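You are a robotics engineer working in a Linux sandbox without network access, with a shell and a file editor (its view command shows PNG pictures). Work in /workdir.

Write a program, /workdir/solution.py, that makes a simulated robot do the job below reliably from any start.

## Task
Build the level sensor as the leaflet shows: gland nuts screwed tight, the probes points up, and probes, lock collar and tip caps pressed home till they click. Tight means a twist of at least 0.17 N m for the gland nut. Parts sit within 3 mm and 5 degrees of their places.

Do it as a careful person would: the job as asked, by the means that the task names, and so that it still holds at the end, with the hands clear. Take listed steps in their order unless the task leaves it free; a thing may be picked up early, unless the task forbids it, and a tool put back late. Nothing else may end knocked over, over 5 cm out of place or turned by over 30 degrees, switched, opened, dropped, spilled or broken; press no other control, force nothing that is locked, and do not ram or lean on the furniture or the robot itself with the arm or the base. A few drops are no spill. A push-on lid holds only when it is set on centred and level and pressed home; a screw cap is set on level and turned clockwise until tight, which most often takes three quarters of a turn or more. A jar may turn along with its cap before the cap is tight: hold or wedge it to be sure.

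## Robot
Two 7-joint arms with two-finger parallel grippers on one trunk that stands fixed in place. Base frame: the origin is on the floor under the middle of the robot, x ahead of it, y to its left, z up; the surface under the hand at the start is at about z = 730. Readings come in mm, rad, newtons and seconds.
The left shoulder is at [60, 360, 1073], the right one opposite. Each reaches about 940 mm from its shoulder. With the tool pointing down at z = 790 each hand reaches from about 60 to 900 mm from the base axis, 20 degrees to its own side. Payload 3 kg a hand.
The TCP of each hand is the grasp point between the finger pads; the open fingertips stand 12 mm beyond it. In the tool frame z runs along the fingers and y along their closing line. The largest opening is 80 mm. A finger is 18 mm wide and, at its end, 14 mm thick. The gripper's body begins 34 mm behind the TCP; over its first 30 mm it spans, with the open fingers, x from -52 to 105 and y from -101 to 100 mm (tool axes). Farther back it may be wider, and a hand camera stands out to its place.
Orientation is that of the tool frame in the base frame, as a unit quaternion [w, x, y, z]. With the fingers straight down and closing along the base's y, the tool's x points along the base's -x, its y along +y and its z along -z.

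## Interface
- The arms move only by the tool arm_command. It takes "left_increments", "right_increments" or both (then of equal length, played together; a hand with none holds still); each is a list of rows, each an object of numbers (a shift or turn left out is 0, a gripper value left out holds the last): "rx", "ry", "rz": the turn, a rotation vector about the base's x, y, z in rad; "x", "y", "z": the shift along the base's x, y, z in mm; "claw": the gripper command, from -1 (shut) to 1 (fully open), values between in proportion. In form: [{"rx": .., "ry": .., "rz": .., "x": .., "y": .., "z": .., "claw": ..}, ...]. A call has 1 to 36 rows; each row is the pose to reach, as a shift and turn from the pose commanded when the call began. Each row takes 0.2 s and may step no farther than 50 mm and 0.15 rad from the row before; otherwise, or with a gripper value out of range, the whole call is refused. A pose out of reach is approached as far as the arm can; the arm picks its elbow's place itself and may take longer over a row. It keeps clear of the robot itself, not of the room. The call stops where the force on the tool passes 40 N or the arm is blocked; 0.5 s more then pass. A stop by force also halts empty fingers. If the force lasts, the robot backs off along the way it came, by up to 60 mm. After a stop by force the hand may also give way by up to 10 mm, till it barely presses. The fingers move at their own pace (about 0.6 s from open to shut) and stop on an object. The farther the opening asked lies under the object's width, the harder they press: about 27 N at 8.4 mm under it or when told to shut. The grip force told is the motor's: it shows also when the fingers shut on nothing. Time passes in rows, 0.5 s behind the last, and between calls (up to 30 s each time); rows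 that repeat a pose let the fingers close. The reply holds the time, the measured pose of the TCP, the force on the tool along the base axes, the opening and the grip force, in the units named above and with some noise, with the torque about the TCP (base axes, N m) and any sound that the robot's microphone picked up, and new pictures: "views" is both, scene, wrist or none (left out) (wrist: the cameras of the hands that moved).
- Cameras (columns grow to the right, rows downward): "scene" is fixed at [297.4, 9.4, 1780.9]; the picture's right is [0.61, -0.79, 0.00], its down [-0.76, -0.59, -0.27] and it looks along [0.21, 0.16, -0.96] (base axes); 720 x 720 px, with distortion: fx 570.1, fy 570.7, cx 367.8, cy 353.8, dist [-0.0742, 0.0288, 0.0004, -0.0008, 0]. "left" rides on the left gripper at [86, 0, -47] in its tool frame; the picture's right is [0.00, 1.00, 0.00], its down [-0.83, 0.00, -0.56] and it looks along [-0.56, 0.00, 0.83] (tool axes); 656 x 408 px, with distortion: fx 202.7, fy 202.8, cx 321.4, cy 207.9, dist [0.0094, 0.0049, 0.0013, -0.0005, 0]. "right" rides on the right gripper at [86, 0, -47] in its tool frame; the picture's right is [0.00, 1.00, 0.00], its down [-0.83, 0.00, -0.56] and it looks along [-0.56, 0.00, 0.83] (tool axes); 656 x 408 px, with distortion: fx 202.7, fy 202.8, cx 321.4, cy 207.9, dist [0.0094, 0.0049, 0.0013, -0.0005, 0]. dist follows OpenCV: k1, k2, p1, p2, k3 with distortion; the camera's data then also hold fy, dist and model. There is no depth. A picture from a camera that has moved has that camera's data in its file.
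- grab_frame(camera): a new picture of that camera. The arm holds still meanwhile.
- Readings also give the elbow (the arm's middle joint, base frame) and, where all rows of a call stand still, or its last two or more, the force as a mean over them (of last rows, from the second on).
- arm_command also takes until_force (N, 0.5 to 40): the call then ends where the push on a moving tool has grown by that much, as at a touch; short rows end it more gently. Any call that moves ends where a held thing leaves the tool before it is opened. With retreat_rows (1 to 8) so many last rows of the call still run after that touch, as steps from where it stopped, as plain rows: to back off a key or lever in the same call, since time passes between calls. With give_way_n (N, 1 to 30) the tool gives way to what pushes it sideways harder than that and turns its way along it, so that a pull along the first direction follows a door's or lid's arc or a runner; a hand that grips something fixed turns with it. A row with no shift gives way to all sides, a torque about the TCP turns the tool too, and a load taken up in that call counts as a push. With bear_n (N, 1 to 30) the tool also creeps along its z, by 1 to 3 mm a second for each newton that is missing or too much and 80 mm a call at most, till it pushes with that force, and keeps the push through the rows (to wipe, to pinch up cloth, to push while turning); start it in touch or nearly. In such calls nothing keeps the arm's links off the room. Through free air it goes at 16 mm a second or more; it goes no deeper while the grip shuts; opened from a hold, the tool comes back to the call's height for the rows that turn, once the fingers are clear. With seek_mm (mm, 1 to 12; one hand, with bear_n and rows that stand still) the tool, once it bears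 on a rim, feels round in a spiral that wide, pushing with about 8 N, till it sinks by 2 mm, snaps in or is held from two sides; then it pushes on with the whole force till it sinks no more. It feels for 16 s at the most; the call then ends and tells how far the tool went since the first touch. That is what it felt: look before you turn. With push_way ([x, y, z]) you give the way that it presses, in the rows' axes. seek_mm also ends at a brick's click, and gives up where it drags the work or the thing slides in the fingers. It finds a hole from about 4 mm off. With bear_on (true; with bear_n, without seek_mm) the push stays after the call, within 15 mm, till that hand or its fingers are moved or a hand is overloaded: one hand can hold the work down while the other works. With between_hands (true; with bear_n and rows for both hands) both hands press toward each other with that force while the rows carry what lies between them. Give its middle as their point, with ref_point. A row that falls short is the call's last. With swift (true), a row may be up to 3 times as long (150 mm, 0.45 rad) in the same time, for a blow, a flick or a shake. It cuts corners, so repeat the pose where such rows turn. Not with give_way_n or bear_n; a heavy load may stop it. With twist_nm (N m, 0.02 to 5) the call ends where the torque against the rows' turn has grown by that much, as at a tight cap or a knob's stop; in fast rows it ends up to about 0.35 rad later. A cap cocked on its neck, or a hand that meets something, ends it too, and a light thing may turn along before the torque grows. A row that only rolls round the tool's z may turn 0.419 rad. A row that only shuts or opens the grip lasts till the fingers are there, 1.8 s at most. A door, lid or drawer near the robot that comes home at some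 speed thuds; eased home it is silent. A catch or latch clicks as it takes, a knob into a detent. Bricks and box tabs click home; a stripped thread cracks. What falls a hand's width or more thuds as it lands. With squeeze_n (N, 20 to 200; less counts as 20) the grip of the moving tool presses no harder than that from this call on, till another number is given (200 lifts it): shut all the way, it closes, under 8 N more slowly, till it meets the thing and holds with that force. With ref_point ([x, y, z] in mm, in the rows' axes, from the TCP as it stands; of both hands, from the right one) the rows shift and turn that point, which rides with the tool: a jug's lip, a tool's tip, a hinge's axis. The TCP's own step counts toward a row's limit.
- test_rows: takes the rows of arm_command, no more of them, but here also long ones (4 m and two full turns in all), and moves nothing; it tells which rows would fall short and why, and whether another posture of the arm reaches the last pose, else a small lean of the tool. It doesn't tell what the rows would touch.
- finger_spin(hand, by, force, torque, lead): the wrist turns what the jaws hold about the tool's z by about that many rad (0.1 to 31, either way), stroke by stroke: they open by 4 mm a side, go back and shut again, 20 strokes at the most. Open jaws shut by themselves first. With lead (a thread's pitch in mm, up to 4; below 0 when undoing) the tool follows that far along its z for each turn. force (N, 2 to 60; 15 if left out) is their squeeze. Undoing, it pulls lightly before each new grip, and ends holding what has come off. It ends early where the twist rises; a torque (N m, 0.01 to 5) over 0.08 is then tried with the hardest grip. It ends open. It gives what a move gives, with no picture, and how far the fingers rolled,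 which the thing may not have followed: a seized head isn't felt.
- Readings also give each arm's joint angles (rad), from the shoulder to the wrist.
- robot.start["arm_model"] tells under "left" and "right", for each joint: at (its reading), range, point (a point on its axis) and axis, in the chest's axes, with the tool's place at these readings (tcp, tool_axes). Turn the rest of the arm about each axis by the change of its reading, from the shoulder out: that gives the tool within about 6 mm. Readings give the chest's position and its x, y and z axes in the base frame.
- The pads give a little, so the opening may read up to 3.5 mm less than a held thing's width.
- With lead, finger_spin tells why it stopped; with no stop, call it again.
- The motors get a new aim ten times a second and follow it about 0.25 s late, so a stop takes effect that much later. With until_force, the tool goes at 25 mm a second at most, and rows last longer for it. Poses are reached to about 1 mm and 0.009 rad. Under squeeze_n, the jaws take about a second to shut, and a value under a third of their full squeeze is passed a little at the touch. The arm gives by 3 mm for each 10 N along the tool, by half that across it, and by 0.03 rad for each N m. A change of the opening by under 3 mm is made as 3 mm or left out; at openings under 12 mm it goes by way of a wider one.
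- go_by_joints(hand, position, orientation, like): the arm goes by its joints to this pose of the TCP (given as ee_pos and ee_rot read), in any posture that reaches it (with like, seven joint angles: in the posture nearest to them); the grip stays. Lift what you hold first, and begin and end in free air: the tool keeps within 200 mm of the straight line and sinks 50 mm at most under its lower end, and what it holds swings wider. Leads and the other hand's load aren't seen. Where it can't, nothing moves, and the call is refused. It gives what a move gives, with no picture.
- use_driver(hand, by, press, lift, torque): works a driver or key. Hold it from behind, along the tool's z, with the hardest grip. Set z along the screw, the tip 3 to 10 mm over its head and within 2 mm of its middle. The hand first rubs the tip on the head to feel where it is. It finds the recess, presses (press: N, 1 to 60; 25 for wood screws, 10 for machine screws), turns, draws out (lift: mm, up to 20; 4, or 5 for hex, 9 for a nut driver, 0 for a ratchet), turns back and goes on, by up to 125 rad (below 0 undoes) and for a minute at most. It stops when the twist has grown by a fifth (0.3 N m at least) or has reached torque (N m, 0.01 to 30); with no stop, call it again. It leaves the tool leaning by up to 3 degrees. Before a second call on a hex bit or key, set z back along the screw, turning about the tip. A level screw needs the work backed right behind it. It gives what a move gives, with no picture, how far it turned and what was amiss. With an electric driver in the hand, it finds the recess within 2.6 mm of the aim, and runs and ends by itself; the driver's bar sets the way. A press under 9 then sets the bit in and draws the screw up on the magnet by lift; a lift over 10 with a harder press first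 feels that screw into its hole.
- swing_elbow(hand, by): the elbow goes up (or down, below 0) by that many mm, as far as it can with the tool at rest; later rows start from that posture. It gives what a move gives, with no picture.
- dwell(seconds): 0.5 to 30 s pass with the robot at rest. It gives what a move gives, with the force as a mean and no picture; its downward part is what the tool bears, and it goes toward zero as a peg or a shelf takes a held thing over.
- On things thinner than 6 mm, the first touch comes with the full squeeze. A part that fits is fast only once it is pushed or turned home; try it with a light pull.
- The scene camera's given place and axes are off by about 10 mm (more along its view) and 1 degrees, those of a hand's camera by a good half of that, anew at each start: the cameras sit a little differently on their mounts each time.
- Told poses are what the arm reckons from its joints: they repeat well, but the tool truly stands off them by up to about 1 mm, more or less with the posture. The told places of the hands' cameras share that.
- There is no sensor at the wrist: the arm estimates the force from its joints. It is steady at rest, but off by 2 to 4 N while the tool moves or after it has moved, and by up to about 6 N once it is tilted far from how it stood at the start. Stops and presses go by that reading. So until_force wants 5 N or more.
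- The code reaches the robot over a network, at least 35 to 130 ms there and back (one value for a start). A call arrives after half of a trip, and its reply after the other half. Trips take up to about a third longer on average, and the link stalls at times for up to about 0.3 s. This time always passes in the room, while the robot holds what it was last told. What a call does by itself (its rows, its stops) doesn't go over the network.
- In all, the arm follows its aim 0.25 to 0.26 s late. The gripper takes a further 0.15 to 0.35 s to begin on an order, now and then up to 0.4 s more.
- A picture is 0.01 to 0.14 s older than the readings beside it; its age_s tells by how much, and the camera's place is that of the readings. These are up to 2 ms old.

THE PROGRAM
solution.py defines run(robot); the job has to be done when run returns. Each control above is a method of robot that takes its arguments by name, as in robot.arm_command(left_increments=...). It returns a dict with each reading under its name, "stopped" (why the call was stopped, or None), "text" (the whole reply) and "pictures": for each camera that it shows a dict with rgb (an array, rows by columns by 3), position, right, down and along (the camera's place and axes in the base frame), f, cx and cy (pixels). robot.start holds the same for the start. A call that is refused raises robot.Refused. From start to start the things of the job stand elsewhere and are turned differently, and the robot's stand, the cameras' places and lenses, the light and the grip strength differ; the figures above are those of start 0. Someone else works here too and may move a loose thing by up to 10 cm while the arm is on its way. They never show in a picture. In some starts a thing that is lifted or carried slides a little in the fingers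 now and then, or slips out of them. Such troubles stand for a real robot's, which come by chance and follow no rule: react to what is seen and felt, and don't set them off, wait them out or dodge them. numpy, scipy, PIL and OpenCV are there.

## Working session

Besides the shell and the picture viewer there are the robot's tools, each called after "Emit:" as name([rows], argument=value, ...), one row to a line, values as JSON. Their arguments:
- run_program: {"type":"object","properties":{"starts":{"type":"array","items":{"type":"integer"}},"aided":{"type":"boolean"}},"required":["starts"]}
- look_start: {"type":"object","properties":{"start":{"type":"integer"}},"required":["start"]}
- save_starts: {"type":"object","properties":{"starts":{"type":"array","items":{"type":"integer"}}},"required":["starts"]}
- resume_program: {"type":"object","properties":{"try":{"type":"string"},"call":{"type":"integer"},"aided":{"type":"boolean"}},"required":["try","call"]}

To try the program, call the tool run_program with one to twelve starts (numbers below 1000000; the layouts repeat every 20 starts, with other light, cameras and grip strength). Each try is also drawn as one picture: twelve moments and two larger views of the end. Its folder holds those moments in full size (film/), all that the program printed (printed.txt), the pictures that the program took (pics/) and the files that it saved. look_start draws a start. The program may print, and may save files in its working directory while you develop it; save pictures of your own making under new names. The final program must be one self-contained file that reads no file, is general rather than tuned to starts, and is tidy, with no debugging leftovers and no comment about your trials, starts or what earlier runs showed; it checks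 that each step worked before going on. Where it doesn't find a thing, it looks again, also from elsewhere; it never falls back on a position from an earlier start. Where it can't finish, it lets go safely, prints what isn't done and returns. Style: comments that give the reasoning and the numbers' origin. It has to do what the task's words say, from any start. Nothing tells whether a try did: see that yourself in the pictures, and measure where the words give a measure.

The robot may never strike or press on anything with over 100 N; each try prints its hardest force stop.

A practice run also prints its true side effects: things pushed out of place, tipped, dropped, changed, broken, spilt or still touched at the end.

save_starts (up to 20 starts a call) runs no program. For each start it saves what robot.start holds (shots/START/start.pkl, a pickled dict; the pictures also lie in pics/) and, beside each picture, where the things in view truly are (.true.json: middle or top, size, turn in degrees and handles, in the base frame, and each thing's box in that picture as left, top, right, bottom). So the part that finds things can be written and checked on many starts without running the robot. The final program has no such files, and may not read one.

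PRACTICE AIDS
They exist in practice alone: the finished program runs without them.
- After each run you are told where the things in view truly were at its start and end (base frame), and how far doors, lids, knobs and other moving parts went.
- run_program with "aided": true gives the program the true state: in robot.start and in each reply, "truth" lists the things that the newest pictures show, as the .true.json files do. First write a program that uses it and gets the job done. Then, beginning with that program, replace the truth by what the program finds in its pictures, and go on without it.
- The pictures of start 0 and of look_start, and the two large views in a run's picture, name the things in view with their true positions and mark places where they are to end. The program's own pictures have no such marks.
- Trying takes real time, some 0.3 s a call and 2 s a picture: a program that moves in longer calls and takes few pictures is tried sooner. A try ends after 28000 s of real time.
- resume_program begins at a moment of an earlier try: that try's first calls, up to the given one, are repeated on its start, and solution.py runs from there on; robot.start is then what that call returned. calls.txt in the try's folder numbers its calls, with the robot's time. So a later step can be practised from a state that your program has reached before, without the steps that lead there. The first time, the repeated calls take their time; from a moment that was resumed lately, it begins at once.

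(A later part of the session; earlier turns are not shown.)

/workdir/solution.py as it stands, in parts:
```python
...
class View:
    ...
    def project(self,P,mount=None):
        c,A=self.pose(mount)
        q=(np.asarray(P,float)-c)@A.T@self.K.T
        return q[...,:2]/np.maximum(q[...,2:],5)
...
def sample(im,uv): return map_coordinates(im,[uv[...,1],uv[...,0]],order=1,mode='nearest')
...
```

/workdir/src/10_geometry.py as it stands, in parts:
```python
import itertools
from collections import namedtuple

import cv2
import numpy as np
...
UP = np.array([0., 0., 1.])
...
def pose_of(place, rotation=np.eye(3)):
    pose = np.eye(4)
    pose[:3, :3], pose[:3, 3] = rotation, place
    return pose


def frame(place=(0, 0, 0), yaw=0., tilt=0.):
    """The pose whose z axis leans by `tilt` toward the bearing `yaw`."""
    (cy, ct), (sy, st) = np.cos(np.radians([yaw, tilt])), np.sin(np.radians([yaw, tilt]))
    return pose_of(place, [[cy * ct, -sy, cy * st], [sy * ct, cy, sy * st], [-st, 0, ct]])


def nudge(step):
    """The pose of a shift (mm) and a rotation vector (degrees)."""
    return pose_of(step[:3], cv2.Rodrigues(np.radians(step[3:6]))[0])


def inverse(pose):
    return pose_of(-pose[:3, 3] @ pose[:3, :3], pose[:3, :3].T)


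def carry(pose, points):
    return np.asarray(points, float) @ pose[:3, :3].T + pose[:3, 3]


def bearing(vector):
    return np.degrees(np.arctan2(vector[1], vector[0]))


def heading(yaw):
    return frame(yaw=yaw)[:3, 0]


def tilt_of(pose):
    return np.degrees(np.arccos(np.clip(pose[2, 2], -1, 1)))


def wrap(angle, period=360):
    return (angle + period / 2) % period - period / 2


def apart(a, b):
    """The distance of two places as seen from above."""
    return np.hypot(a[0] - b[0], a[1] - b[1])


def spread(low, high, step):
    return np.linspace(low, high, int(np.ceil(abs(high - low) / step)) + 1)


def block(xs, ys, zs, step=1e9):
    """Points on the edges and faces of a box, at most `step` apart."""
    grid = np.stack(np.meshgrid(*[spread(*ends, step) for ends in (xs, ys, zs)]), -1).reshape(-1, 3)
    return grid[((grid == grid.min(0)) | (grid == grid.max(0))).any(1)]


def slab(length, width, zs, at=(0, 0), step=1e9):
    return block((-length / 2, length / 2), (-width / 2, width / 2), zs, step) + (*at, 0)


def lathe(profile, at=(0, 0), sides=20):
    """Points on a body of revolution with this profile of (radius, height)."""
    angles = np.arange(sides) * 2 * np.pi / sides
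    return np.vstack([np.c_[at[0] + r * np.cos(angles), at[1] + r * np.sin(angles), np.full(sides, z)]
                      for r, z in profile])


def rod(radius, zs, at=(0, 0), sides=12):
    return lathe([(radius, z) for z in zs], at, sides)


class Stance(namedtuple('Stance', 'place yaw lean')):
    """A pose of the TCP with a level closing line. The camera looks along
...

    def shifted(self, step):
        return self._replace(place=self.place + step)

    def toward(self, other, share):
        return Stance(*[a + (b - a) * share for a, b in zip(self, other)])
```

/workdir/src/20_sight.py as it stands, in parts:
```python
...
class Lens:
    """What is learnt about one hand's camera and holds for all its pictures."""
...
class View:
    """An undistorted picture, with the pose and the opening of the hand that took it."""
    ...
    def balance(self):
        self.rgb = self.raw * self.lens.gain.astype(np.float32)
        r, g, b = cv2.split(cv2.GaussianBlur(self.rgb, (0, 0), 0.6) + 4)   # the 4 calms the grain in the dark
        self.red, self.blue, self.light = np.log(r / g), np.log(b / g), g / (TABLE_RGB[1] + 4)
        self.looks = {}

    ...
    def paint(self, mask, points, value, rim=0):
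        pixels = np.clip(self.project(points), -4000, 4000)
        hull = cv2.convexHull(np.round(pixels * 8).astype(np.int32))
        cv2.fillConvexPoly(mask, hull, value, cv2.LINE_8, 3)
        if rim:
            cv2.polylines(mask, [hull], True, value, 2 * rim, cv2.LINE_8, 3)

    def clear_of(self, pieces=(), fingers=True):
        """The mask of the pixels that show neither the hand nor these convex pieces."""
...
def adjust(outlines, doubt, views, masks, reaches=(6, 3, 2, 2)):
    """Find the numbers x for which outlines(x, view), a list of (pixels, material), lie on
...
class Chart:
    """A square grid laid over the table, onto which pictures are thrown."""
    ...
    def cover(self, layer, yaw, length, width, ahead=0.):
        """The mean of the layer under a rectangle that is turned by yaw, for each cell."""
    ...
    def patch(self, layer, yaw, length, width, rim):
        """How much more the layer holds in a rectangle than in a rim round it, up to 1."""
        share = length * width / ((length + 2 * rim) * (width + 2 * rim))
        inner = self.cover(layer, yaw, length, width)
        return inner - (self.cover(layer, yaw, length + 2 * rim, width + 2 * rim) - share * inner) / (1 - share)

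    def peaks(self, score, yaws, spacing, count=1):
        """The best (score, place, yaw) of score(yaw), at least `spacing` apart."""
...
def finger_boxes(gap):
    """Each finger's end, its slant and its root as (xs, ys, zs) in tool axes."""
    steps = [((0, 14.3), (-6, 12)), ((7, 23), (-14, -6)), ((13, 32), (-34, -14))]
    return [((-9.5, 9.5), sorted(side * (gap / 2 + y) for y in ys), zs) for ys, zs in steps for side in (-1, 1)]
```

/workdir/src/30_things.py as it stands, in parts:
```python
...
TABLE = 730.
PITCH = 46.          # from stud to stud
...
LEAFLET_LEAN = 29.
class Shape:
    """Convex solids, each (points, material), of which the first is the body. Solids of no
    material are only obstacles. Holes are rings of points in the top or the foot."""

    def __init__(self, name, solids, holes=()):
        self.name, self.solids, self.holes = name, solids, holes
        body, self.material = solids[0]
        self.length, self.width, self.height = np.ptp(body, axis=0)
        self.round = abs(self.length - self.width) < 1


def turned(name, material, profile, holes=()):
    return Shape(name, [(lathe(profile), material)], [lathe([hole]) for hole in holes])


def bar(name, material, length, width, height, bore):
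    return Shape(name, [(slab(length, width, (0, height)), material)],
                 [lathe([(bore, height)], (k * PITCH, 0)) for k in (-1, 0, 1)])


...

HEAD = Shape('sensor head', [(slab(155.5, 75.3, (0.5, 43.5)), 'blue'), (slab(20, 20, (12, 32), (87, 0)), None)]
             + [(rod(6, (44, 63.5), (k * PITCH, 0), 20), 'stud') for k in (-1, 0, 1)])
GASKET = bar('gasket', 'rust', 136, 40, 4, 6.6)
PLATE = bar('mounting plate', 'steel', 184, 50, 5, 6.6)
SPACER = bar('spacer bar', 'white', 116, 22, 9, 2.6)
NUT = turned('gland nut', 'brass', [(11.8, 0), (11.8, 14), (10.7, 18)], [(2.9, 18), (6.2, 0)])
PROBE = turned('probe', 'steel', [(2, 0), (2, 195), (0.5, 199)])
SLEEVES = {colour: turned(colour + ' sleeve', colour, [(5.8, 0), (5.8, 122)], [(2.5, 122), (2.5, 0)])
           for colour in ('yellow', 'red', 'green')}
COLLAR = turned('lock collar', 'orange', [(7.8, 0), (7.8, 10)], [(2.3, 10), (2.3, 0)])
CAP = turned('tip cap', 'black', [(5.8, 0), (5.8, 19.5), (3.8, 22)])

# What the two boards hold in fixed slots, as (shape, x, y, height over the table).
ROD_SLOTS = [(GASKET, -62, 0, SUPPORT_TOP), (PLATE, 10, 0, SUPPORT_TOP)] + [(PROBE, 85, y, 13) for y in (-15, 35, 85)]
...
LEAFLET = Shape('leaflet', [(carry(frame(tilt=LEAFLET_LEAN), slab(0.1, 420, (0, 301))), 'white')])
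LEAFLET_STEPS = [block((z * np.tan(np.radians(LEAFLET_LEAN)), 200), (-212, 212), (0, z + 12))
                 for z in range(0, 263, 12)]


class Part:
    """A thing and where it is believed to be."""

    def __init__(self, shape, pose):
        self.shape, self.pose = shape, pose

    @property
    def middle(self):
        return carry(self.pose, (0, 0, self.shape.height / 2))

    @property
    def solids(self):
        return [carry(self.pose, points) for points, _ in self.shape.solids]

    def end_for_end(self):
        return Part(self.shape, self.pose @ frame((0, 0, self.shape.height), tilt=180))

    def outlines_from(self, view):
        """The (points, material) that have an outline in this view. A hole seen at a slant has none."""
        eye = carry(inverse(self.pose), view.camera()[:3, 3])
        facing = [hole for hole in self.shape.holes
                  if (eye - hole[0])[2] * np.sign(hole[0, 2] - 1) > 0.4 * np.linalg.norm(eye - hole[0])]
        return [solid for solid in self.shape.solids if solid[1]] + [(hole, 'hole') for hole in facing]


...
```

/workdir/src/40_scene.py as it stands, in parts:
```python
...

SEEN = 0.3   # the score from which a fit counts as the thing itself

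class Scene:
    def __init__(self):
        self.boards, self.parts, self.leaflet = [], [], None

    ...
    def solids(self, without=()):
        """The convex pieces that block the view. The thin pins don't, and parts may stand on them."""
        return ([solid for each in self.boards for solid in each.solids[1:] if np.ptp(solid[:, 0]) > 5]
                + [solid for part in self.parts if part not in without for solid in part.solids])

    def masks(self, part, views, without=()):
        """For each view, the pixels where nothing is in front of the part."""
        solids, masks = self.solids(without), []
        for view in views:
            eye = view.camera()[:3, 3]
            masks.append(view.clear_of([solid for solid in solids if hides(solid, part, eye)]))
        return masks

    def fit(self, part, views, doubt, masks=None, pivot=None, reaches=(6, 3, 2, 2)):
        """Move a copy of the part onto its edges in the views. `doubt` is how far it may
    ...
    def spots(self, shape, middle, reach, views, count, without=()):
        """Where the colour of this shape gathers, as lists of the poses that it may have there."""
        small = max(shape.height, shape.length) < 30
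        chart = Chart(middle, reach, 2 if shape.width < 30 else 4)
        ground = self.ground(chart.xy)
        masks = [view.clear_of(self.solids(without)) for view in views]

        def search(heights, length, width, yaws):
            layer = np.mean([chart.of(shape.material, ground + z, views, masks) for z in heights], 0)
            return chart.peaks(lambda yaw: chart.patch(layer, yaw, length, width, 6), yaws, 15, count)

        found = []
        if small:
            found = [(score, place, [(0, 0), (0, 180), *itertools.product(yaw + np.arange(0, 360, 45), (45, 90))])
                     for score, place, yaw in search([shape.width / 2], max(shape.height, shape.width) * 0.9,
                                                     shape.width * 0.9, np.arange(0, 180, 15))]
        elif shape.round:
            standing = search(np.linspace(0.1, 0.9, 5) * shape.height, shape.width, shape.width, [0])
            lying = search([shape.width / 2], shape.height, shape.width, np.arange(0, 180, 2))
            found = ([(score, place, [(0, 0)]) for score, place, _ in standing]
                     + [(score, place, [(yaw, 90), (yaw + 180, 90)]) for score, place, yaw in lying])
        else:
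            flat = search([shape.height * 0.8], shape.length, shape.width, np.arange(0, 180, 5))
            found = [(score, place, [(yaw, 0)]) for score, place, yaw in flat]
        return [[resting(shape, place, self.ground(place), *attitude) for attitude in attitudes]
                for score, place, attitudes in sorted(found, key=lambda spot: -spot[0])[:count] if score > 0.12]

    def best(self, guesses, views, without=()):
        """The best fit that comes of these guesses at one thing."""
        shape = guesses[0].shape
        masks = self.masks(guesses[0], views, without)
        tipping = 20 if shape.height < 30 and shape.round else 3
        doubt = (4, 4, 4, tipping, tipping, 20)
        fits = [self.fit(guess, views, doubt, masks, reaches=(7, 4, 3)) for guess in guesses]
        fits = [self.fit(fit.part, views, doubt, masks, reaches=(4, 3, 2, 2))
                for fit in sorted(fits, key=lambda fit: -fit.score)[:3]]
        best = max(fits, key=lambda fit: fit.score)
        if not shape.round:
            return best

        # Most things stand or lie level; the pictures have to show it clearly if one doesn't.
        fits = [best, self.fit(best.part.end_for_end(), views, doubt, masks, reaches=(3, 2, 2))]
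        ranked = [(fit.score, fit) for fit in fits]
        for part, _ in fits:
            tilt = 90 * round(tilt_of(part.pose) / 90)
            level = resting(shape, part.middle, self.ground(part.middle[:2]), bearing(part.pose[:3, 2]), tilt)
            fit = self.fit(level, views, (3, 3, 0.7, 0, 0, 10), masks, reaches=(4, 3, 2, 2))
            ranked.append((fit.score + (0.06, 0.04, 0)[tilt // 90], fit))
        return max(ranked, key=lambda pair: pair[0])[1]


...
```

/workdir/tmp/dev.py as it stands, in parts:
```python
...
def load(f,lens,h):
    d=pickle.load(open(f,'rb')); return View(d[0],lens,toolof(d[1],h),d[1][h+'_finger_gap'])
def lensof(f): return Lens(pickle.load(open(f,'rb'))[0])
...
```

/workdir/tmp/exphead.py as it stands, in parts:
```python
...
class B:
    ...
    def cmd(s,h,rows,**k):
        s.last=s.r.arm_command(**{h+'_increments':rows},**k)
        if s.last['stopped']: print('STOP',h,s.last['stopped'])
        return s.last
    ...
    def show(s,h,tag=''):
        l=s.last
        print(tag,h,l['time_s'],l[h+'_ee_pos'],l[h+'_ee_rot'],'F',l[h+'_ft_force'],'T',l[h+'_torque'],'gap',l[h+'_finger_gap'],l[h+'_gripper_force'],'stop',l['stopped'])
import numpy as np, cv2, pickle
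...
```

```bash
cd /workdir && python - <<'E'
s=open('src/10_geometry.py').read()
s=s.replace("import itertools\nfrom collections import namedtuple\n","import itertools\nfrom collections import namedtuple\nfrom functools import lru_cache\n")
s=s.replace('''    def shifted(self, step):
        return self._replace(place=self.place + step)

    def toward(self, other, share):
        return Stance(*[a + (b - a) * share for a, b in zip(self, other)])
''','''    def shifted(self, step):
        return self._replace(place=self.place + step)

    def raised(self, by):
        return self.shifted(UP * by)


def path_through(stances, shift, turn):
    """The way through these stances in steps of at most `shift` and `turn`, without its start."""
    path = []
    for a, b in zip(stances, stances[1:]):
        steps = max(np.linalg.norm(b.place - a.place) / shift, np.hypot(b.yaw - a.yaw, b.lean - a.lean) / turn)
        path += [Stance(*[p + (q - p) * share for p, q in zip(a, b)]) for share in spread(0, 1, 1 / max(steps, 1))[1:]]
    return path

''')
open('src/10_geometry.py','w').write(s)

s=open('src/30_things.py').read()
s=s.replace('''    material are only obstacles. Holes are rings of points in the top or the foot."""

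    def __init__(self, name, solids, holes=()):
        self.name, self.solids, self.holes = name, solids, holes
        body, self.material = solids[0]
        self.length, self.width, self.height = np.ptp(body, axis=0)
        self.round = abs(self.length - self.width) < 1


def turned(name, material, profile, holes=()):
    return Shape(name, [(lathe(profile), material)], [lathe([hole]) for hole in holes])


def bar(name, material, length, width, height, bore):
    return Shape(name, [(slab(length, width, (0, height)), material)],
                 [lathe([(bore, height)], (k * PITCH, 0)) for k in (-1, 0, 1)])
''','''    material are only obstacles. Holes are rings of points in the top or the foot. `hold`
    is the height at which the middle of the pads takes the thing from above."""

    def __init__(self, name, solids, holes=(), hold=0., reversible=False):
        self.name, self.solids, self.holes, self.hold, self.reversible = name, solids, holes, hold, reversible
        body, self.material = solids[0]
        self.length, self.width, self.height = np.ptp(body, axis=0)
        self.round = abs(self.length - self.width) < 1
        self.small = max(self.length, self.height) < 30
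        self.bulk = [points for points, _ in solids]


def turned(name, material, profile, holes, hold, reversible=False):
    return Shape(name, [(lathe(profile), material)], [lathe([hole]) for hole in holes], hold, reversible)


def bar(name, material, length, width, height, bore, hold):
    return Shape(name, [(slab(length, width, (0, height)), material)],
                 [lathe([(bore, height)], (k * PITCH, 0)) for k in (-1, 0, 1)], hold)
''')
a=s.index("HEAD = "); b=s.index("# What the two boards")
s=s[:a]+'''HEAD = Shape('sensor head', [(slab(155.5, 75.3, (0.5, 43.5)), 'blue'), (slab(20, 20, (12, 32), (87, 0)), None)]
             + [(rod(6, (44, 63.5), (k * PITCH, 0), 20), 'stud') for k in (-1, 0, 1)], hold=34)
GASKET = bar('gasket', 'rust', 136, 40, 4, bore=6.6, hold=5)
PLATE = bar('mounting plate', 'steel', 184, 50, 5, bore=6.6, hold=5)
SPACER = bar('spacer bar', 'white', 116, 22, 9, bore=2.6, hold=7)
NUT = turned('gland nut', 'brass', [(11.8, 0), (11.8, 14), (10.7, 18)], [(2.9, 18), (6.2, 0)], hold=14)
PROBE = turned('probe', 'steel', [(2, 0), (2, 195), (0.5, 199)], [], hold=181)
SLEEVES = {colour: turned(colour + ' sleeve', colour, [(5.8, 0), (5.8, 122)], [(2.5, 122), (2.5, 0)], 114, True)
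           for colour in ('yellow', 'red', 'green')}
COLLAR = turned('lock collar', 'orange', [(7.8, 0), (7.8, 10)], [(2.3, 10), (2.3, 0)], 11, True)
CAP = turned('tip cap', 'black', [(5.8, 0), (5.8, 19.5), (3.8, 22)], [], hold=15)

'''+s[b:]
s=s.replace('''LEAFLET_STEPS = [block((z * np.tan(np.radians(LEAFLET_LEAN)), 200), (-212, 212), (0, z + 12))
                 for z in range(0, 263, 12)]
''','''LEAFLET.bulk = [block((z * np.tan(np.radians(LEAFLET_LEAN)) - 3, 200), (-214, 214), (0, z + 12))
                for z in range(0, 263, 12)]


class Seat(namedtuple('Seat', 'shape side stud foot mouth fastening')):
    """Where a part goes and which hand brings it. The studs count -1, 0, 1 toward the cable gland.
    Over the table, the part's foot first meets the work at `mouth` and ends at `foot`."""

    def __str__(self):
        which = ('on the outer stud', 'in the middle', 'at the cable gland')[self.stud + 1]
        return f'{self.shape.name} {which}' if self.shape.round else self.shape.name


# The leaflet's steps. The heights add up from the head's top at 44, its studs' at 64
# and the probes' points at 234.5.
STUDS = (1, 0, -1)
SEATS = ([Seat(GASKET, 'left', 0, 44, 64, 'lay'), Seat(PLATE, 'left', 0, 48, 64, 'lay')]
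         + [Seat(NUT, 'right', stud, 53, 64, 'screw') for stud in STUDS]
         + [Seat(PROBE, 'left', stud, 35.5, 71, 'click') for stud in STUDS]
         + [Seat(SLEEVES[colour], 'right', stud, 71, 234.5, 'lay')
            for colour, stud in (('yellow', -1), ('red', 0), ('green', 1))]
         + [Seat(SPACER, 'right', 0, 193, 234.5, 'lay'), Seat(COLLAR, 'right', 0, 202, 234.5, 'click')]
         + [Seat(CAP, 'right', stud, 219.5, 234.5, 'click') for stud in STUDS])
''')
s=s.replace('''    @property
    def middle(self):''','''    @property
    def foot(self):
        return self.pose[:3, 3]

    @property
    def axis(self):
        return self.pose[:3, 2]

    @property
    def middle(self):''')
open('src/30_things.py','w').write(s)

s=open('src/40_scene.py').read()
s=s.replace("SEEN = 0.3   # the score from which a fit counts as the thing itself","SEEN = 0.4   # fits to the real parts score 0.5 to 0.8, fits to anything else under 0.35")
s=s.replace("self.boards, self.parts, self.leaflet = [], [], None","self.boards, self.parts = [], []")
s=s.replace("        small = max(shape.height, shape.length) < 30\n","").replace("        if small:","        if shape.small:").replace("20 if shape.height < 30 and shape.round else 3","20 if shape.small else 3")
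s=s.replace("return chart.peaks(lambda yaw: chart.patch(layer, yaw, length, width, 6), yaws, 15, count)","return chart.peaks(lambda yaw: chart.patch(layer, yaw, length, width, 3 * chart.step), yaws, 15, count)")
s=s.replace("flat = search([shape.height * 0.8], shape.length","flat = search(np.array([0.1, 0.5, 0.9]) * shape.height, shape.length")
s=s.replace("        found = []\n","")
s=s.replace("bearing(part.pose[:3, 2])","bearing(part.axis)")
s=s.replace("fits = [self.fit(guess, views, doubt, masks, reaches=(7, 4, 3)) for guess in guesses]","fits = [self.fit(guess, views, doubt, masks, reaches=(7, 4, 3) if shape.small else (12, 8, 5, 3))\n                for guess in guesses]")
s=s.replace('''    def masks(self''','''    def relief(self, margin, without=()):
        return Relief([carry(thing.pose, points) for thing in self.boards + self.parts if thing not in without
                       for points in thing.shape.bulk], margin)

    def masks(self''')
s+='''class Relief:
    """The height of the things over each mm of the table, widened by a margin. A hand that
    is above it can also come and go straight up."""

    CORNER, SIZE = np.array([0, -700]), np.array([1200, 1800])

    def __init__(self, solids, margin):
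        self.top = np.full(self.SIZE, TABLE, np.float32)
        for solid in sorted(solids, key=lambda solid: solid[:, 2].max()):
            hull = cv2.convexHull(np.round((solid[:, :2] - self.CORNER)[:, ::-1] * 8).astype(np.int32))
            cv2.fillConvexPoly(self.top, hull, solid[:, 2].max(), cv2.LINE_8, 3)
            cv2.polylines(self.top, [hull], True, solid[:, 2].max(), round(2 * margin), cv2.LINE_8, 3)

    def at(self, points):
        cells = np.clip(np.round(points[..., :2] - self.CORNER).astype(int), 0, self.SIZE - 1)
        return self.top[cells[..., 0], cells[..., 1]]

    def depth_of(self, points):
        return np.max(self.at(points) - points[:, 2])


# Palm, plug, camera and wrist in tool axes.
HAND_BODY = np.vstack([block(*box, 12) for box in (
    ((-32, 32), (-103, 103), (-160, -34)), ((-53, -25), (-21, 21), (-110, -44)),
    ((25, 106), (-24, 24), (-110, -34)), ((-60, 60), (-60, 60), (-270, -160)))])


@lru_cache(maxsize=None)
def finger_points(gap):
    return np.vstack([block(*box, 3) for box in finger_boxes(gap)])


class Clearance:
    """Tells how far a hand has to be raised to be clear of the scene. Its body,
    which is known less well than the fingers, keeps a wider margin."""

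    def __init__(self, scene, margin, without=()):
        self.near, self.wide = scene.relief(margin, without), scene.relief(margin + 6, without)

    def lift(self, stance, gaps, load=()):
        pose = stance.pose
        points = np.vstack([finger_points(round(gap)) for gap in gaps] + [np.reshape(load, (-1, 3))])
        return max(self.near.depth_of(carry(pose, points)) + 0.7, self.wide.depth_of(carry(pose, HAND_BODY)) + 3)


'''
open('src/40_scene.py','w').write(s)
E
cat > src/50_hand.py <<'E'
# ---------------------------------------------------------------------------
# The hands.
# ---------------------------------------------------------------------------

class Mishap(Exception):
    """Something went wrong that another go may put right."""


class Link:
    """The robot, its newest readings, and the count of click fits that have taken and still hold."""

    def __init__(self, robot):
        self.robot, self.reading, self.clicks = robot, robot.start, 0

    def call(self, control, **arguments):
        try:
            self.reading = getattr(self.robot, control)(**arguments)
        except self.robot.Refused as refusal:
            raise Mishap(f'the robot refused a move: {refusal}') from None
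        heard = str(self.reading.get('heard', ''))
        self.clicks += heard.count('snap') - heard.count('pop')
        return self.reading['stopped']


class Hand:
    WIDE = 80.
    SPAN = 712.   # from the shoulder to the wrist; the stretched arm makes 719

    def __init__(self, link, scene, side):
        self.link, self.scene, self.side = link, scene, side
        self.leftward = 1 if side == 'left' else -1
        self.shoulder = np.array(link.reading['chest position']) + (60, 360 * self.leftward, 0)
        self.lens = Lens(link.reading['pictures'][side])
        self.margin = 30.   # until the camera is calibrated, things may stand 15 mm off
        self.load = None    # the part in the fingers, with its pose in tool axes
        self.load_width = 0.

    @property
    def tool(self):
        w, *xyz = self.link.reading[self.side + '_ee_rot']
        return pose_of(self.link.reading[self.side + '_ee_pos'], Rotation.from_quat([*xyz, w]).as_matrix())

    @property
    def gap(self):
        return self.link.reading[self.side + '_finger_gap']

    @property
    def push(self):
        return self.link.reading[self.side + '_ft_force'][2]

    @property
    def stance(self):
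        tool = self.tool
        yaw = bearing(tool[:3, 1]) - 90
        lean = np.degrees(np.arctan2(-tool[:3, 2] @ heading(yaw), -tool[2, 2]))
        return self.wound(Stance(tool[:3, 3], yaw, lean))

    @property
    def held(self):
        return Part(self.load.shape, self.tool @ self.load.pose)

    @property
    def load_points(self):
        if self.load is None:
            return ()
        shape = self.load.shape
        return carry(self.load.pose, slab(shape.length, shape.width, (0, shape.height), step=8))

    def twist(self, stance):
        """How far the last joint is from the middle of its range, which runs 164 degrees each way."""
        return wrap(stance.yaw - bearing(stance.place - self.shoulder) + 45 * self.leftward)

    def wound(self, stance):
        """The same pose, with the whole turns of its yaw as the wrist has them."""
        return stance._replace(yaw=bearing(stance.place - self.shoulder) - 45 * self.leftward + self.twist(stance))

    def strain(self, stance):
        """A cost for stances near the arm's limits. The wrist is 207 mm behind the TCP and 88 mm aside."""
        along, to_wrist = stance.pose[:3, 2], carry(stance.pose, (0, 0, -207)) - self.shoulder
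        span = np.hypot(to_wrist @ along, np.linalg.norm(np.cross(to_wrist, along)) - 88)
        twist = abs(self.twist(stance))
        if span > self.SPAN or twist > 150:
            return np.inf
        return 0.5 * max(span - self.SPAN + 25, 0) + 0.02 * twist + 0.2 * max(twist - 120, 0)

    def rows(self, path):
        start, last, rows = self.tool, np.zeros(3), []
        for stance in path:
            turn = Rotation.from_matrix(stance.pose[:3, :3] @ start[:3, :3].T).as_rotvec()
            if np.linalg.norm(turn - last) > np.pi:   # past half a turn, the vector would jump
                turn *= 1 - 2 * np.pi / np.linalg.norm(turn)
            last = turn
            rows.append(dict(zip(('x', 'y', 'z', 'rx', 'ry', 'rz'), map(float, [*(stance.place - start[:3, 3]), *turn]))))
        return rows

    def send(self, rows, **options):
        stopped = self.link.call('arm_command', **{self.side + '_increments': rows}, **options)
        if self.load and (not self.grips() or 'left' in str(stopped).replace(self.side + ' hand', '')):
            self.link.call('dwell', seconds=1)   # for the fingers to close, if they are empty
            if not self.grips():
                raise Mishap(f'the {self.let_go().shape.name} slipped out of the fingers')
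        if stopped and 'until_force' not in options:
            raise Mishap(f'the {self.side} arm was stopped: {stopped}')
        return bool(stopped)

    def grips(self):
        return abs(self.gap + 0.5 - self.load_width) < 2   # the pads give by about 0.5 mm

    def let_go(self):
        """Hand the load back to the scene."""
        part, self.load = self.held, None
        self.scene.parts.append(part)
        return part

    def open(self, gap=WIDE):
        if abs(self.gap - gap) > 1.5:
            self.send([{'claw': float(min(gap, self.WIDE) / 40 - 1)}])

    def shut(self):
        self.send([{'claw': -1.}])

    def follow(self, goal, pace=40.):
        """Go straight to a stance. `pace` is the mm of a row."""
        while True:
            path = path_through([self.stance, self.wound(goal)], pace, 7.5)
            rows = self.rows(path[:35])
            self.send(rows + rows[-1:])
            if len(path) <= 35:
                return

    def settle(self, goal):
        """Rows count from the pose commanded, which the arm misses by up to 0.5 mm; so it takes some goes."""
        for _ in range(3):
            if np.linalg.norm(goal.place - self.tool[:3, 3]) > 0.3 or abs(wrap(goal.yaw - self.stance.yaw)) > 0.7:
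                self.follow(goal, 10)

    def rise(self, by, pace=15.):
        self.send([{'z': float(z)} for z in spread(0, by, max(pace, abs(by) / 35))[1:]])

    def lower(self, by, force, pace=4.):
        """Go straight down till the push has grown by `force`; tells whether it did."""
        return by > 0.1 and self.send([{'z': float(-z)} for z in spread(0, by, max(pace, by / 35))[1:]],
                                      until_force=float(force))

    def route(self, goal, room):
        """Up, across and down, no higher than the things on the way call for."""
        start, goal = self.stance, self.wound(goal)
        corners = [start, goal]
        if abs(goal.yaw - start.yaw) > 20:   # a hand that leans far can't swing round
            corners[1:1] = [end._replace(lean=np.clip(end.lean, -35, 35)) for end in corners if abs(end.lean) > 36]
        load = self.load_points
        height = 8 + max(stance.place[2] + room.lift(stance, [self.gap], load)
                         for stance in [start] + path_through(corners, 10, 4))
        return [start] + [corner.raised(max(height - corner.place[2], 0)) for corner in corners] + [goal]

    def reaches(self, corners):
        path = path_through(corners, 150, 40)
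        reply = self.link.robot.test_rows(**{self.side + '_increments': self.rows(path[:36])})
        return 'fall short' not in reply['text']

    def travel(self, *choices):
        """Go to the first of the choices that the arm can follow through, and return it. Each
        is a list of stances: where to go, and then where the hand has to go from there."""
        room = Clearance(self.scene, self.margin)
        for choice in choices[:12]:
            corners = self.route(choice[0], room)
            if self.reaches(corners + [self.wound(stance) for stance in choice[1:]]):
                for before, corner in zip(corners, corners[1:]):
                    step = corner.place - before.place
                    level = np.hypot(step[0], step[1]) + abs(corner.yaw - before.yaw) + abs(corner.lean - before.lean)
                    if level + abs(step[2]) > 0.5:   # slow enough going down that a hit would stay under 100 N
                        self.follow(corner, 40 if level > 0.5 else 25 if step[2] > 0 else 14)
                return choice
        raise Mishap(f'the {self.side} arm found no way to where it has to go')

    def park(self):
        self.travel([Stance(self.shoulder + (270, self.leftward * 200 if self.leftward > 0 else 30, 27), 0, 0)])

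    def look(self):
        picture = self.link.robot.grab_frame(camera=self.side)['pictures'][self.side]
        return View(picture, self.lens, self.tool, self.gap)

    def look_round(self, target, count, rise=30., without=()):
        """Pictures of a place from different sides, as near as the surroundings allow. `rise` is
        the least height of the TCP over it."""
        self.open()
        room, blocking = Clearance(self.scene, self.margin), self.scene.relief(2, without)
        spots = []
        for yaw, ahead in itertools.product(range(0, 360, 15), (80, 25, -25, -70)):
            stance = Stance(target + heading(yaw) * ahead + UP * rise, yaw, 0)
            stance = self.wound(stance.raised(max(room.lift(stance, [self.WIDE]) + 9, 0)))
            sight = carry(stance.pose, (86, 0, -47)) - target
            slant = np.degrees(np.arctan2(86 - ahead, sight[2]))
            hidden = blocking.depth_of(target + np.linspace(0.15, 1, 60)[:, None] * sight) > 0
            # Near is good, and so is a slant of 30 degrees: it shows top and side, in the picture's middle.
            spots.append((0.3 * np.linalg.norm(sight) + abs(slant - 30) + 80 * hidden + self.strain(stance), stance))

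        views, taken = [], []
        for _ in range(count):
            def cost(spot):
                alike = sum(max(70 - abs(wrap(spot[1].yaw - yaw)), 0) for yaw in taken)
                return spot[0] + 1.5 * alike + 0.1 * abs(spot[1].yaw - self.stance.yaw)
            taken.append(self.travel(*[[spot[1]] for spot in sorted(spots, key=cost)])[0].yaw)
            views.append(self.look())
        return views


E
```

```text
(no output)
```

```bash
cd /workdir && cat > src/50_hand.py <<'E'
# ---------------------------------------------------------------------------
# The hands.
# ---------------------------------------------------------------------------

class Mishap(Exception):
    """Something went wrong that another go may put right."""


class Link:
    """The robot, its newest readings, and the count of click fits that have taken and still hold."""

    def __init__(self, robot):
        self.robot, self.reading, self.clicks = robot, robot.start, 0

    def call(self, control, **arguments):
        try:
            self.reading = getattr(self.robot, control)(**arguments)
        except self.robot.Refused as refusal:
            raise Mishap(f'the robot refused a move: {refusal}') from None
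        heard = str(self.reading.get('heard', ''))
        self.clicks += heard.count('snap') - heard.count('pop')
        return self.reading['stopped']


# One way to do something: the stance to go to, one that has to be in reach from
# there, the opening to arrive with and the width that the fingers will shut on.
Choice = namedtuple('Choice', 'cost stance then gap width', defaults=(None, None, None))


class Hand:
    WIDE = 80.
    SPAN = 712.   # from the shoulder to the wrist; the stretched arm makes 719

    def __init__(self, link, scene, side):
        self.link, self.scene, self.side = link, scene, side
        self.leftward = 1 if side == 'left' else -1
        self.shoulder = np.array(link.reading['chest position']) + (60, 360 * self.leftward, 0)
        self.lens = Lens(link.reading['pictures'][side])
        self.margin = 30.   # until the camera is calibrated, things may stand 15 mm off
        self.load = self.grip = self.load_width = None   # the part in the fingers and its pose in tool axes

    @property
    def tool(self):
        w, *xyz = self.link.reading[self.side + '_ee_rot']
        return pose_of(self.link.reading[self.side + '_ee_pos'], Rotation.from_quat([*xyz, w]).as_matrix())

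    @property
    def gap(self):
        return self.link.reading[self.side + '_finger_gap']

    @property
    def push(self):
        return self.link.reading[self.side + '_ft_force'][2]

    @property
    def stance(self):
        tool = self.tool
        yaw = bearing(tool[:3, 1]) - 90
        lean = np.degrees(np.arctan2(-tool[:3, 2] @ heading(yaw), -tool[2, 2]))
        return self.wound(Stance(tool[:3, 3], yaw, lean))

    @property
    def load_points(self):
        if not self.load:
            return ()
        shape = self.load.shape
        return carry(self.grip, slab(shape.length, shape.width, (0, shape.height), step=8))

    def twist(self, stance):
        """How far the last joint is from the middle of its range, which runs 164 degrees each way."""
        return wrap(stance.yaw - bearing(stance.place - self.shoulder) + 45 * self.leftward)

    def wound(self, stance):
        """The same pose, with the whole turns of its yaw as the wrist has them."""
        return stance._replace(yaw=bearing(stance.place - self.shoulder) - 45 * self.leftward + self.twist(stance))

    def strain(self, stance):
        """A cost for stances near the arm's limits. The wrist is 207 mm behind the TCP and 88 mm aside."""
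        along = stance.pose[:3, 2]
        to_wrist = stance.place - 207 * along - self.shoulder
        axial = to_wrist @ along
        span = np.hypot(axial, np.linalg.norm(to_wrist - axial * along) - 88)
        twist = abs(self.twist(stance))
        if span > self.SPAN or twist > 150:
            return np.inf
        return 0.5 * max(span - self.SPAN + 25, 0) + 0.02 * twist + 0.2 * max(twist - 120, 0)

    def rows(self, path):
        start, last, rows = self.tool, np.zeros(3), []
        for stance in path:
            turn = Rotation.from_matrix(stance.pose[:3, :3] @ start[:3, :3].T).as_rotvec()
            if np.linalg.norm(turn - last) > np.pi:   # past half a turn, the vector would jump
                turn *= 1 - 2 * np.pi / np.linalg.norm(turn)
            last = turn
            rows.append(dict(zip(('x', 'y', 'z', 'rx', 'ry', 'rz'), [*(stance.place - start[:3, 3]), *turn])))
        return rows

    def send(self, rows, **options):
        """Play rows. With until_force, tells whether they ended at a touch; any other stop is a mishap."""
        rows = [{name: float(value) for name, value in row.items()} for row in rows]
        stopped = self.link.call('arm_command', **{self.side + '_increments': rows}, **options)
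        upset = stopped and 'until_force' not in options
        if self.load:
            self.load.pose = self.tool @ self.grip
            if upset:
                self.link.call('dwell', seconds=1.5)   # for the fingers to close, if they are empty
            if not self.shut_on(self.load_width):
                lost, self.load = self.load, None
                raise Mishap(f'the {lost.shape.name} slipped out of the fingers')
        if upset:
            raise Mishap(f'the {self.side} arm was stopped: {stopped}')
        return bool(stopped)

    def shut_on(self, width):
        return abs(self.gap + 0.5 - width) < 2   # the pads give by about 0.5 mm

    def open(self, gap):
        if abs(self.gap - gap) > 1.5:
            self.send([{'claw': min(gap, self.WIDE) / 40 - 1}])

    def take(self, part, width):
        self.send([{'claw': -1}])
        if not self.shut_on(width):
            found = self.gap
            self.open(max(found, width) + 8)
            raise Mishap(f'the fingers shut to {found:.1f} mm, which is not the {part.shape.name}')
        grip = inverse(self.tool) @ part.pose
        if part.shape is not HEAD and abs(grip[1, 2]) < 0.5:   # flat pads centre a thing and turn it parallel
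            grip = frame((grip[0, 3], 0, grip[2, 3]), tilt=np.degrees(np.arctan2(grip[0, 2], grip[2, 2])))
        self.load, self.grip, self.load_width = part, grip, width
        part.pose = self.tool @ grip

    def release(self):
        self.load = None
        self.open(self.load_width + 9)

    def follow(self, goal, pace=40.):
        """Go straight to a stance. `pace` is the mm of a row."""
        while True:
            path = path_through([self.stance, self.wound(goal)], pace, 7.5)
            rows = self.rows(path[:35])
            self.send(rows + rows[-1:])
            if len(path) <= 35:
                return

    def settle(self, miss):
        """Shift till miss() is nought. The arm falls short of a small step, so it may take some goes."""
        for _ in range(3):
            if np.linalg.norm(miss()) > 0.3:
                self.send([dict(zip('xyz', miss()))] * 2)

    def rise(self, by):
        if by > 0.1:
            self.send([{'z': z} for z in spread(0, by, 15)[1:]])

    def lower(self, by, force, pace=4.):
        """Go straight down till the push has grown by `force`; tells whether it did."""
        return by > 0.1 and self.send([{'z': -z} for z in spread(0, by, max(pace, by / 35))[1:]], until_force=force)

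    def route(self, goal, gap, room):
        """Up, across and down, no higher than the things on the way call for."""
        start, goal = self.stance, self.wound(goal)
        corners = [start, goal]
        if abs(goal.yaw - start.yaw) > 20:   # a hand that leans far can't swing round
            corners[1:1] = [end._replace(lean=np.clip(end.lean, -35, 35)) for end in corners if abs(end.lean) > 36]
        load = self.load_points
        height = 8 + max(start.place[2] + room.lift(start, [self.gap, (self.gap + gap) / 2, gap], load),
                         *(step.place[2] + room.lift(step, [gap], load) for step in path_through(corners, 10, 4)))
        return [start] + [corner.raised(max(height - corner.place[2], 0)) for corner in corners] + [goal]

    def reaches(self, corners):
        rows = self.rows(path_through(corners, 150, 40)[:36])
        rows = [{name: float(value) for name, value in row.items()} for row in rows]
        return 'fall short' not in self.link.robot.test_rows(**{self.side + '_increments': rows})['text']

    def travel(self, choices):
        """Go by the cheapest of the choices that the arm can follow through, and return it."""
        room = Clearance(self.scene, self.margin, [self.load])
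        for choice in sorted((each for each in choices if each.cost < np.inf), key=lambda each: each.cost)[:15]:
            gap = choice.gap or self.gap
            corners = self.route(choice.stance, gap, room)
            if not self.reaches(corners + [self.wound(choice.then or choice.stance)]):
                continue
            self.rise(corners[1].place[2] - corners[0].place[2])
            self.open(gap)
            for corner in corners[2:-1]:
                self.follow(corner)
            if corners[-2].place[2] > corners[-1].place[2]:
                self.follow(corners[-1], 14)   # so slowly that a hit would stay under 100 N
            return choice
        raise Mishap(f'the {self.side} arm found no way to where it has to go')

    def park(self):
        place = np.array([330., 560., 1100.] if self.side == 'left' else [330., -380., 1100.])
        self.travel([Choice(abs(yaw), Stance(place, yaw, 0)) for yaw in (0, -45, 45)])

    def look(self):
        picture = self.link.robot.grab_frame(camera=self.side)['pictures'][self.side]
        return View(picture, self.lens, self.tool, self.gap)

    def look_round(self, target, count, rise=25., without=()):
        """Pictures of a place from different sides, as near as the surroundings allow. `rise` is
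        the least height of the TCP over it."""
        gap, load = self.gap if self.load else self.WIDE, self.load_points
        room, blocking = Clearance(self.scene, self.margin, [self.load]), self.scene.relief(2, [self.load, *without])
        choices = []
        for yaw, ahead in itertools.product(range(0, 360, 15), (130, 70, 25, -20, -70)):
            stance = Stance(target + heading(yaw) * ahead + UP * rise, yaw, 0)
            stance = self.wound(stance.raised(max(room.lift(stance, [gap], load) + 9, 0)))
            sight = carry(stance.pose, (86, 0, -47)) - target
            slant = np.degrees(np.arctan2(86 - ahead, sight[2]))
            hidden = blocking.depth_of(target + np.linspace(0.15, 1, 60)[:, None] * sight) > 0
            # Near is good, and so is a slant of 30 degrees: it shows top and side, in the picture's middle.
            cost = 0.3 * np.linalg.norm(sight) + abs(slant - 30) + 80 * hidden + self.strain(stance)
            choices.append(Choice(cost, stance, gap=gap))

        views, yaws = [], []
        for _ in range(count):
            def further_cost(yaw):
                return sum(1.5 * max(75 - abs(wrap(yaw - used)), 0) for used in yaws) + 0.1 * abs(yaw - self.stance.yaw)
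            chosen = self.travel([each._replace(cost=each.cost + further_cost(each.stance.yaw)) for each in choices])
            yaws.append(chosen.stance.yaw)
            views.append(self.look())
        return views


E
cat > src/60_survey.py <<'E'
# ---------------------------------------------------------------------------
# Taking stock: cameras, boards, leaflet and loose parts.
# ---------------------------------------------------------------------------

def balance_white(view):
    """Set the camera's gains by the green of the table."""
    chart = Chart((600, 200), 200, 8)
    pixels = view.project(np.dstack([chart.xy, np.full(chart.xy.shape[:2], TABLE)]))
    colours = np.stack([sample(view.raw[..., i], pixels) for i in range(3)], -1)[sample(view.clear_of(), pixels) > 0]
    green = colours[colours[:, 1] > colours[:, ::2].max(1)]
    if len(green) < 100:
        raise Mishap('the table is not in sight')
    view.lens.gain = TABLE_RGB / np.median(green, 0)
    view.balance()


def find_boards(views):
    """The board of the probes, on the left, and that of the sleeves."""
    chart, masks = Chart((600, 200), 750, 5), [view.clear_of() for view in views]
    layer = chart.of('wood', TABLE + BOARD_HEIGHT, views, masks) - chart.of('table', TABLE, views, masks)
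    found = chart.peaks(lambda yaw: chart.patch(layer, yaw, 260, 250, 20), np.arange(-32, 33, 4), 250, 2)
    if found[1][0] < 0.6:   # a board on the bare table would score 2
        raise Mishap('the two boards are not in sight')
    return [Part(shape, frame((*place, TABLE), yaw))
            for shape, (_, place, yaw) in zip((ROD_BOARD, SLEEVE_BOARD), sorted(found, key=lambda peak: -peak[1][1]))]


def find_leaflet(scene, views):
    """At each height the sheet is a white line, further back the higher it is; under and over it there is none."""
    chart, masks = Chart((750, 250), 450, 8), [view.clear_of() for view in views]
    layers = {z: chart.of('white', TABLE + z, views, masks, unseen=0.4) for z in (-15, 15, 70, 130, 190, 248, 280)}

    def score(yaw):
        total = 0
        for z, layer in layers.items():
            back = z * np.tan(np.radians(LEAFLET_LEAN))
            line = chart.cover(layer, yaw, 8, 420, back)
            beyond_ends = 8 * chart.cover(layer, yaw, 8, 480, back) - 7 * line
            total = total + (line - beyond_ends if 0 < z < LEAFLET.height else -line)
        return total

    _, place, yaw = chart.peaks(score, np.arange(-45, 46, 3), 100)[0]
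    fit = scene.fit(Part(LEAFLET, frame((*place, TABLE), yaw)), views, (15, 15, 0, 0, 0, 4), masks,
                    reaches=(10, 6, 4, 3, 3))
    if fit.score < 0.25:
        raise Mishap('the leaflet is not in sight')
    return fit.part


def calibrate(plank, views):
    """Find the camera's true mount and the board's true place at once: only the right
    mount puts the board in the same place from all sides. Returns the board's pose."""
    def placed(x):
        return plank.pose @ frame((x[6], x[7], 0), x[8])

    def outlines(x, view):
        return [(view.project(carry(placed(x), plank.shape.solids[0][0]), x[:6]), 'wood')]

    x, on_edges = adjust(outlines, (6, 6, 9, 0.8, 0.8, 0.8, 12, 12, 3), views, [view.clear_of() for view in views],
                         reaches=(24, 14, 8, 4, 2, 2))
    if on_edges < 0.6:
        raise Mishap(f'the outline of the {plank.shape.name} does not fit')
    views[0].lens.mount = x[:6]
    return placed(x)


def with_gland_ahead(head, views):
    """The head's body is the same both ways round; the black cable gland tells its ends apart."""
    ways = [head.pose, head.pose @ frame(yaw=180)]
    blackness = []
    for pose in ways:
        body, gland = Part(HEAD, pose).solids[:2]
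        seen = [np.zeros(0)]
        for view in views:
            zone = np.zeros(view.light.shape, np.uint8)
            view.paint(zone, gland, 1)
            seen.append(view.look('black')[zone * view.clear_of([body]) > 0])
        seen = np.concatenate(seen)
        blackness.append(seen.mean() if len(seen) > 40 else 0.2)
    if abs(blackness[0] - blackness[1]) < 0.13:
        raise Mishap('the cable gland is not in sight')
    return ways[np.argmax(blackness)]


class Tabletop:
    """Where the bare table is, for finding room to put things."""

    def __init__(self, scene, views, head):
        self.scene, self.chart = scene, Chart((600, 200), 700, 5)
        self.cells = np.dstack([self.chart.xy, np.zeros(self.chart.xy.shape[:2])])
        solids = scene.solids()
        green = self.chart.of('table', TABLE, views, [view.clear_of(solids) for view in views]) > 0.5
        under_things = Relief([solid for part in scene.parts if part.shape.small or part is head
                               for solid in part.solids], 25).at(self.cells) > TABLE
        self.bare = cv2.morphologyEx(np.uint8(green | under_things), cv2.MORPH_CLOSE, np.ones((3, 3))) > 0

    def room(self, without):
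        """For each cell, how far it is to the end of the bare table, and to anything that stands up."""
        top = self.scene.relief(3, without).at(self.cells)
        return [self.chart.step * cv2.distanceTransform(np.uint8(free), cv2.DIST_L2, 5)
                for free in (self.bare & (top <= TABLE), top <= TABLE + BOARD_HEIGHT)]

    def least_along(self, layer, yaw, length):
        """The least value of the layer along a line through each cell."""
        half = length / 2 / self.chart.step
        line = np.zeros((2 * int(half) + 3,) * 2, np.uint8)
        ends = [tuple(int(round(int(half) + 1 + side * half * value)) for value in heading(yaw)[1::-1])
                for side in (-1, 1)]
        return cv2.erode(layer, cv2.line(line, *ends, 1))


E
cat > src/70_job.py <<'E'
# ---------------------------------------------------------------------------
# The job.
# ---------------------------------------------------------------------------

STANDOFF = 22.   # over a grip, for the last look
HOVER = 2.5      # over the mouth of a hole, between tries
ROUNDS = 9       # goes at one step; turning a part over takes some of them

# A probe finds its hole from 1.2 mm off, the other parts from more. These rings leave no place farther than that.
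SEARCH = [(0, 0)] + [radius * heading(yaw)[:2] for radius, count in ((1.7, 6), (3.3, 10))
                     for yaw in np.arange(count) * 360 / count]


def carrying(grip, pose, yaw):
    """The stance that holds a part with this grip upright at the place of `pose`."""
    lean = np.degrees(np.arctan2(grip[0, 2], -grip[2, 2]))
    return Stance(pose[:3, 3] - Stance(np.zeros(3), yaw, lean).pose[:3, :3] @ grip[:3, 3], yaw, lean)


class Job:
    def __init__(self, robot):
        self.link, self.scene = Link(robot), Scene()
        self.hands = {side: Hand(self.link, self.scene, side) for side in ('left', 'right')}
        self.hand = self.head = self.tabletop = None
        self.built = {}       # seat: part, for all that is threaded onto the head
        self.tight = set()    # the seats of the nuts that have been screwed tight
        self.done = []
        self.fresh = None     # pictures of the work, while nothing has touched it since
        self.round = 0
        self.chance = np.random.default_rng(0)

    def persist(self, step, *arguments):
        """Have goes at a step till it tells that it is done."""
        for self.round in range(ROUNDS):
            try:
                if step(*arguments):
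                    return True
            except Mishap as mishap:
                print(f'Trying again: {mishap}.')
        return False

    def turn_to(self, side):
        """Only one hand is over the table at a time."""
        if self.hand is not self.hands[side]:
            if self.hand:
                self.hand.park()
            self.hand, self.fresh = self.hands[side], None
        return self.hand

    # -- Finding things ------------------------------------------------------

    def survey(self):
        scene, views = self.scene, []
        scene.boards, scene.parts = [], []
        aside = 50 * heading(100 * self.round) * min(self.round, 2)   # each further go looks from elsewhere
        for hand, y in zip(self.hands.values(), (420, -130)):
            hand.travel([Choice(0, Stance(aside + (400, y, 1110), 0, 0), gap=Hand.WIDE)])
            views.append(hand.look())
            balance_white(views[-1])
        overviews, self.hand = views[:], self.hands['left']
        scene.boards = find_boards(overviews)
        scene.parts = [find_leaflet(scene, overviews)]

        for side, plank, slots in zip(('right', 'left'), scene.boards[::-1], (SLEEVE_SLOTS, ROD_SLOTS)):
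            hand = self.turn_to(side)
            stock = [Part(shape, plank.pose @ frame(place, 90)) for shape, *place in slots]
            scene.parts += stock
            close = hand.look_round(plank.middle, 4, rise=175 + 15 * self.round, without=scene.parts + [plank])
            plank.pose, hand.margin = calibrate(plank, close), 12.
            for part, (_, *place) in zip(stock, slots):
                part.pose = plank.pose @ frame(place, 90)
            views += close
            if side == 'right':
                for shape, count in ((NUT, 3), (COLLAR, 1), (CAP, 3)):
                    self.gather(shape, plank.middle, 240, close, count)
        scene.parts[0] = find_leaflet(scene, overviews)
        heads = self.gather(HEAD, (scene.boards[0].middle + scene.boards[1].middle) / 2, 400, views, 1)
        self.head = heads[0] if heads else self.search(HEAD, (scene.boards[0].middle + scene.boards[1].middle) / 2)
        self.tabletop = Tabletop(scene, views, self.head)
        return True

    def gather(self, shape, middle, reach, views, count):
        """Add to the scene up to `count` things of this shape that it doesn't hold yet."""
        spots = self.scene.spots(shape, middle, reach, views, 2 * count + 1)
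        found = []
        for fit in sorted((self.scene.best(guesses, views) for guesses in spots), key=lambda fit: -fit.score):
            known = any(np.linalg.norm(fit.part.middle - part.middle) < 0.4 * (shape.width + part.shape.width)
                        for part in self.scene.parts if part.shape is not LEAFLET)
            if fit.score > SEEN and not known and len(found) < count:
                found.append(fit.part)
                self.scene.parts.append(fit.part)
        return found

    def search(self, shape, near):
        """Look for a thing round the place where it was last, and then all over this hand's side of the table."""
        plank = self.scene.boards[self.hand.side == 'right']
        around = [carry(plank.pose, (x, y, 0)) for x in (-70, 110) for y in (-110, 110, -310 * self.hand.leftward)]
        for place in [near] + sorted(around, key=lambda place: apart(place, near)):
            place = np.array([*place[:2], TABLE + 10])
            views = self.hand.look_round(place, 3, rise=120 + shape.length / 2)
            found = self.gather(shape, place, 150 + shape.length / 2, views, 1)
            if found:
                return found[0]
        raise Mishap(f'no {shape.name} is to be seen')

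    def examine(self, part):
        """Measure from close by how a part lies. If it isn't there, it is struck from the scene."""
        shape, scene = part.shape, self.scene
        top = part.middle + part.axis * np.sign(part.axis[2]) * abs(part.axis[2]) * max(shape.height / 2 - 25, 0)
        views = self.hand.look_round(top, 3 if shape.small else 2, rise=25 + shape.length / 3, without=[part])
        guesses = [part] + sum(scene.spots(shape, part.middle, 30, views, 1, [part]) if shape.small else [], [])
        fit = scene.best(guesses, views, [part])
        if fit.score < SEEN or apart(fit.part.middle, part.middle) > 35:
            scene.parts.remove(part)
            return None
        part.pose = fit.part.pose
        return views

    def locate(self, shape):
        """The nearest spare part of this shape, freshly measured."""
        spare = [part for part in self.scene.parts if part.shape is shape and part not in self.built.values()]
        near = self.scene.boards[self.hand.side == 'right'].middle
        if spare:
            part = min(spare, key=lambda part: apart(part.middle, self.hand.stance.place))
            if self.examine(part):
                return part
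            near = part.middle
        part = self.search(shape, near)
        if not self.examine(part):
            raise Mishap(f'what looked like a {shape.name} is none')
        return part

    # -- Keeping track of the work -------------------------------------------

    def move_work(self, pose):
        change = pose @ inverse(self.head.pose)
        slight = apart(pose[:3, 3], self.head.foot) < 1.5 and abs(bearing(change[:, 0])) < 1
        for part in self.built.values():
            if not (slight and part.shape is PROBE):   # their points are measured better by themselves
                part.pose = change @ part.pose
        self.head.pose = pose

    def track(self, views):
        """Measure the head and the probes' points anew; tells whether the head is about where it was."""
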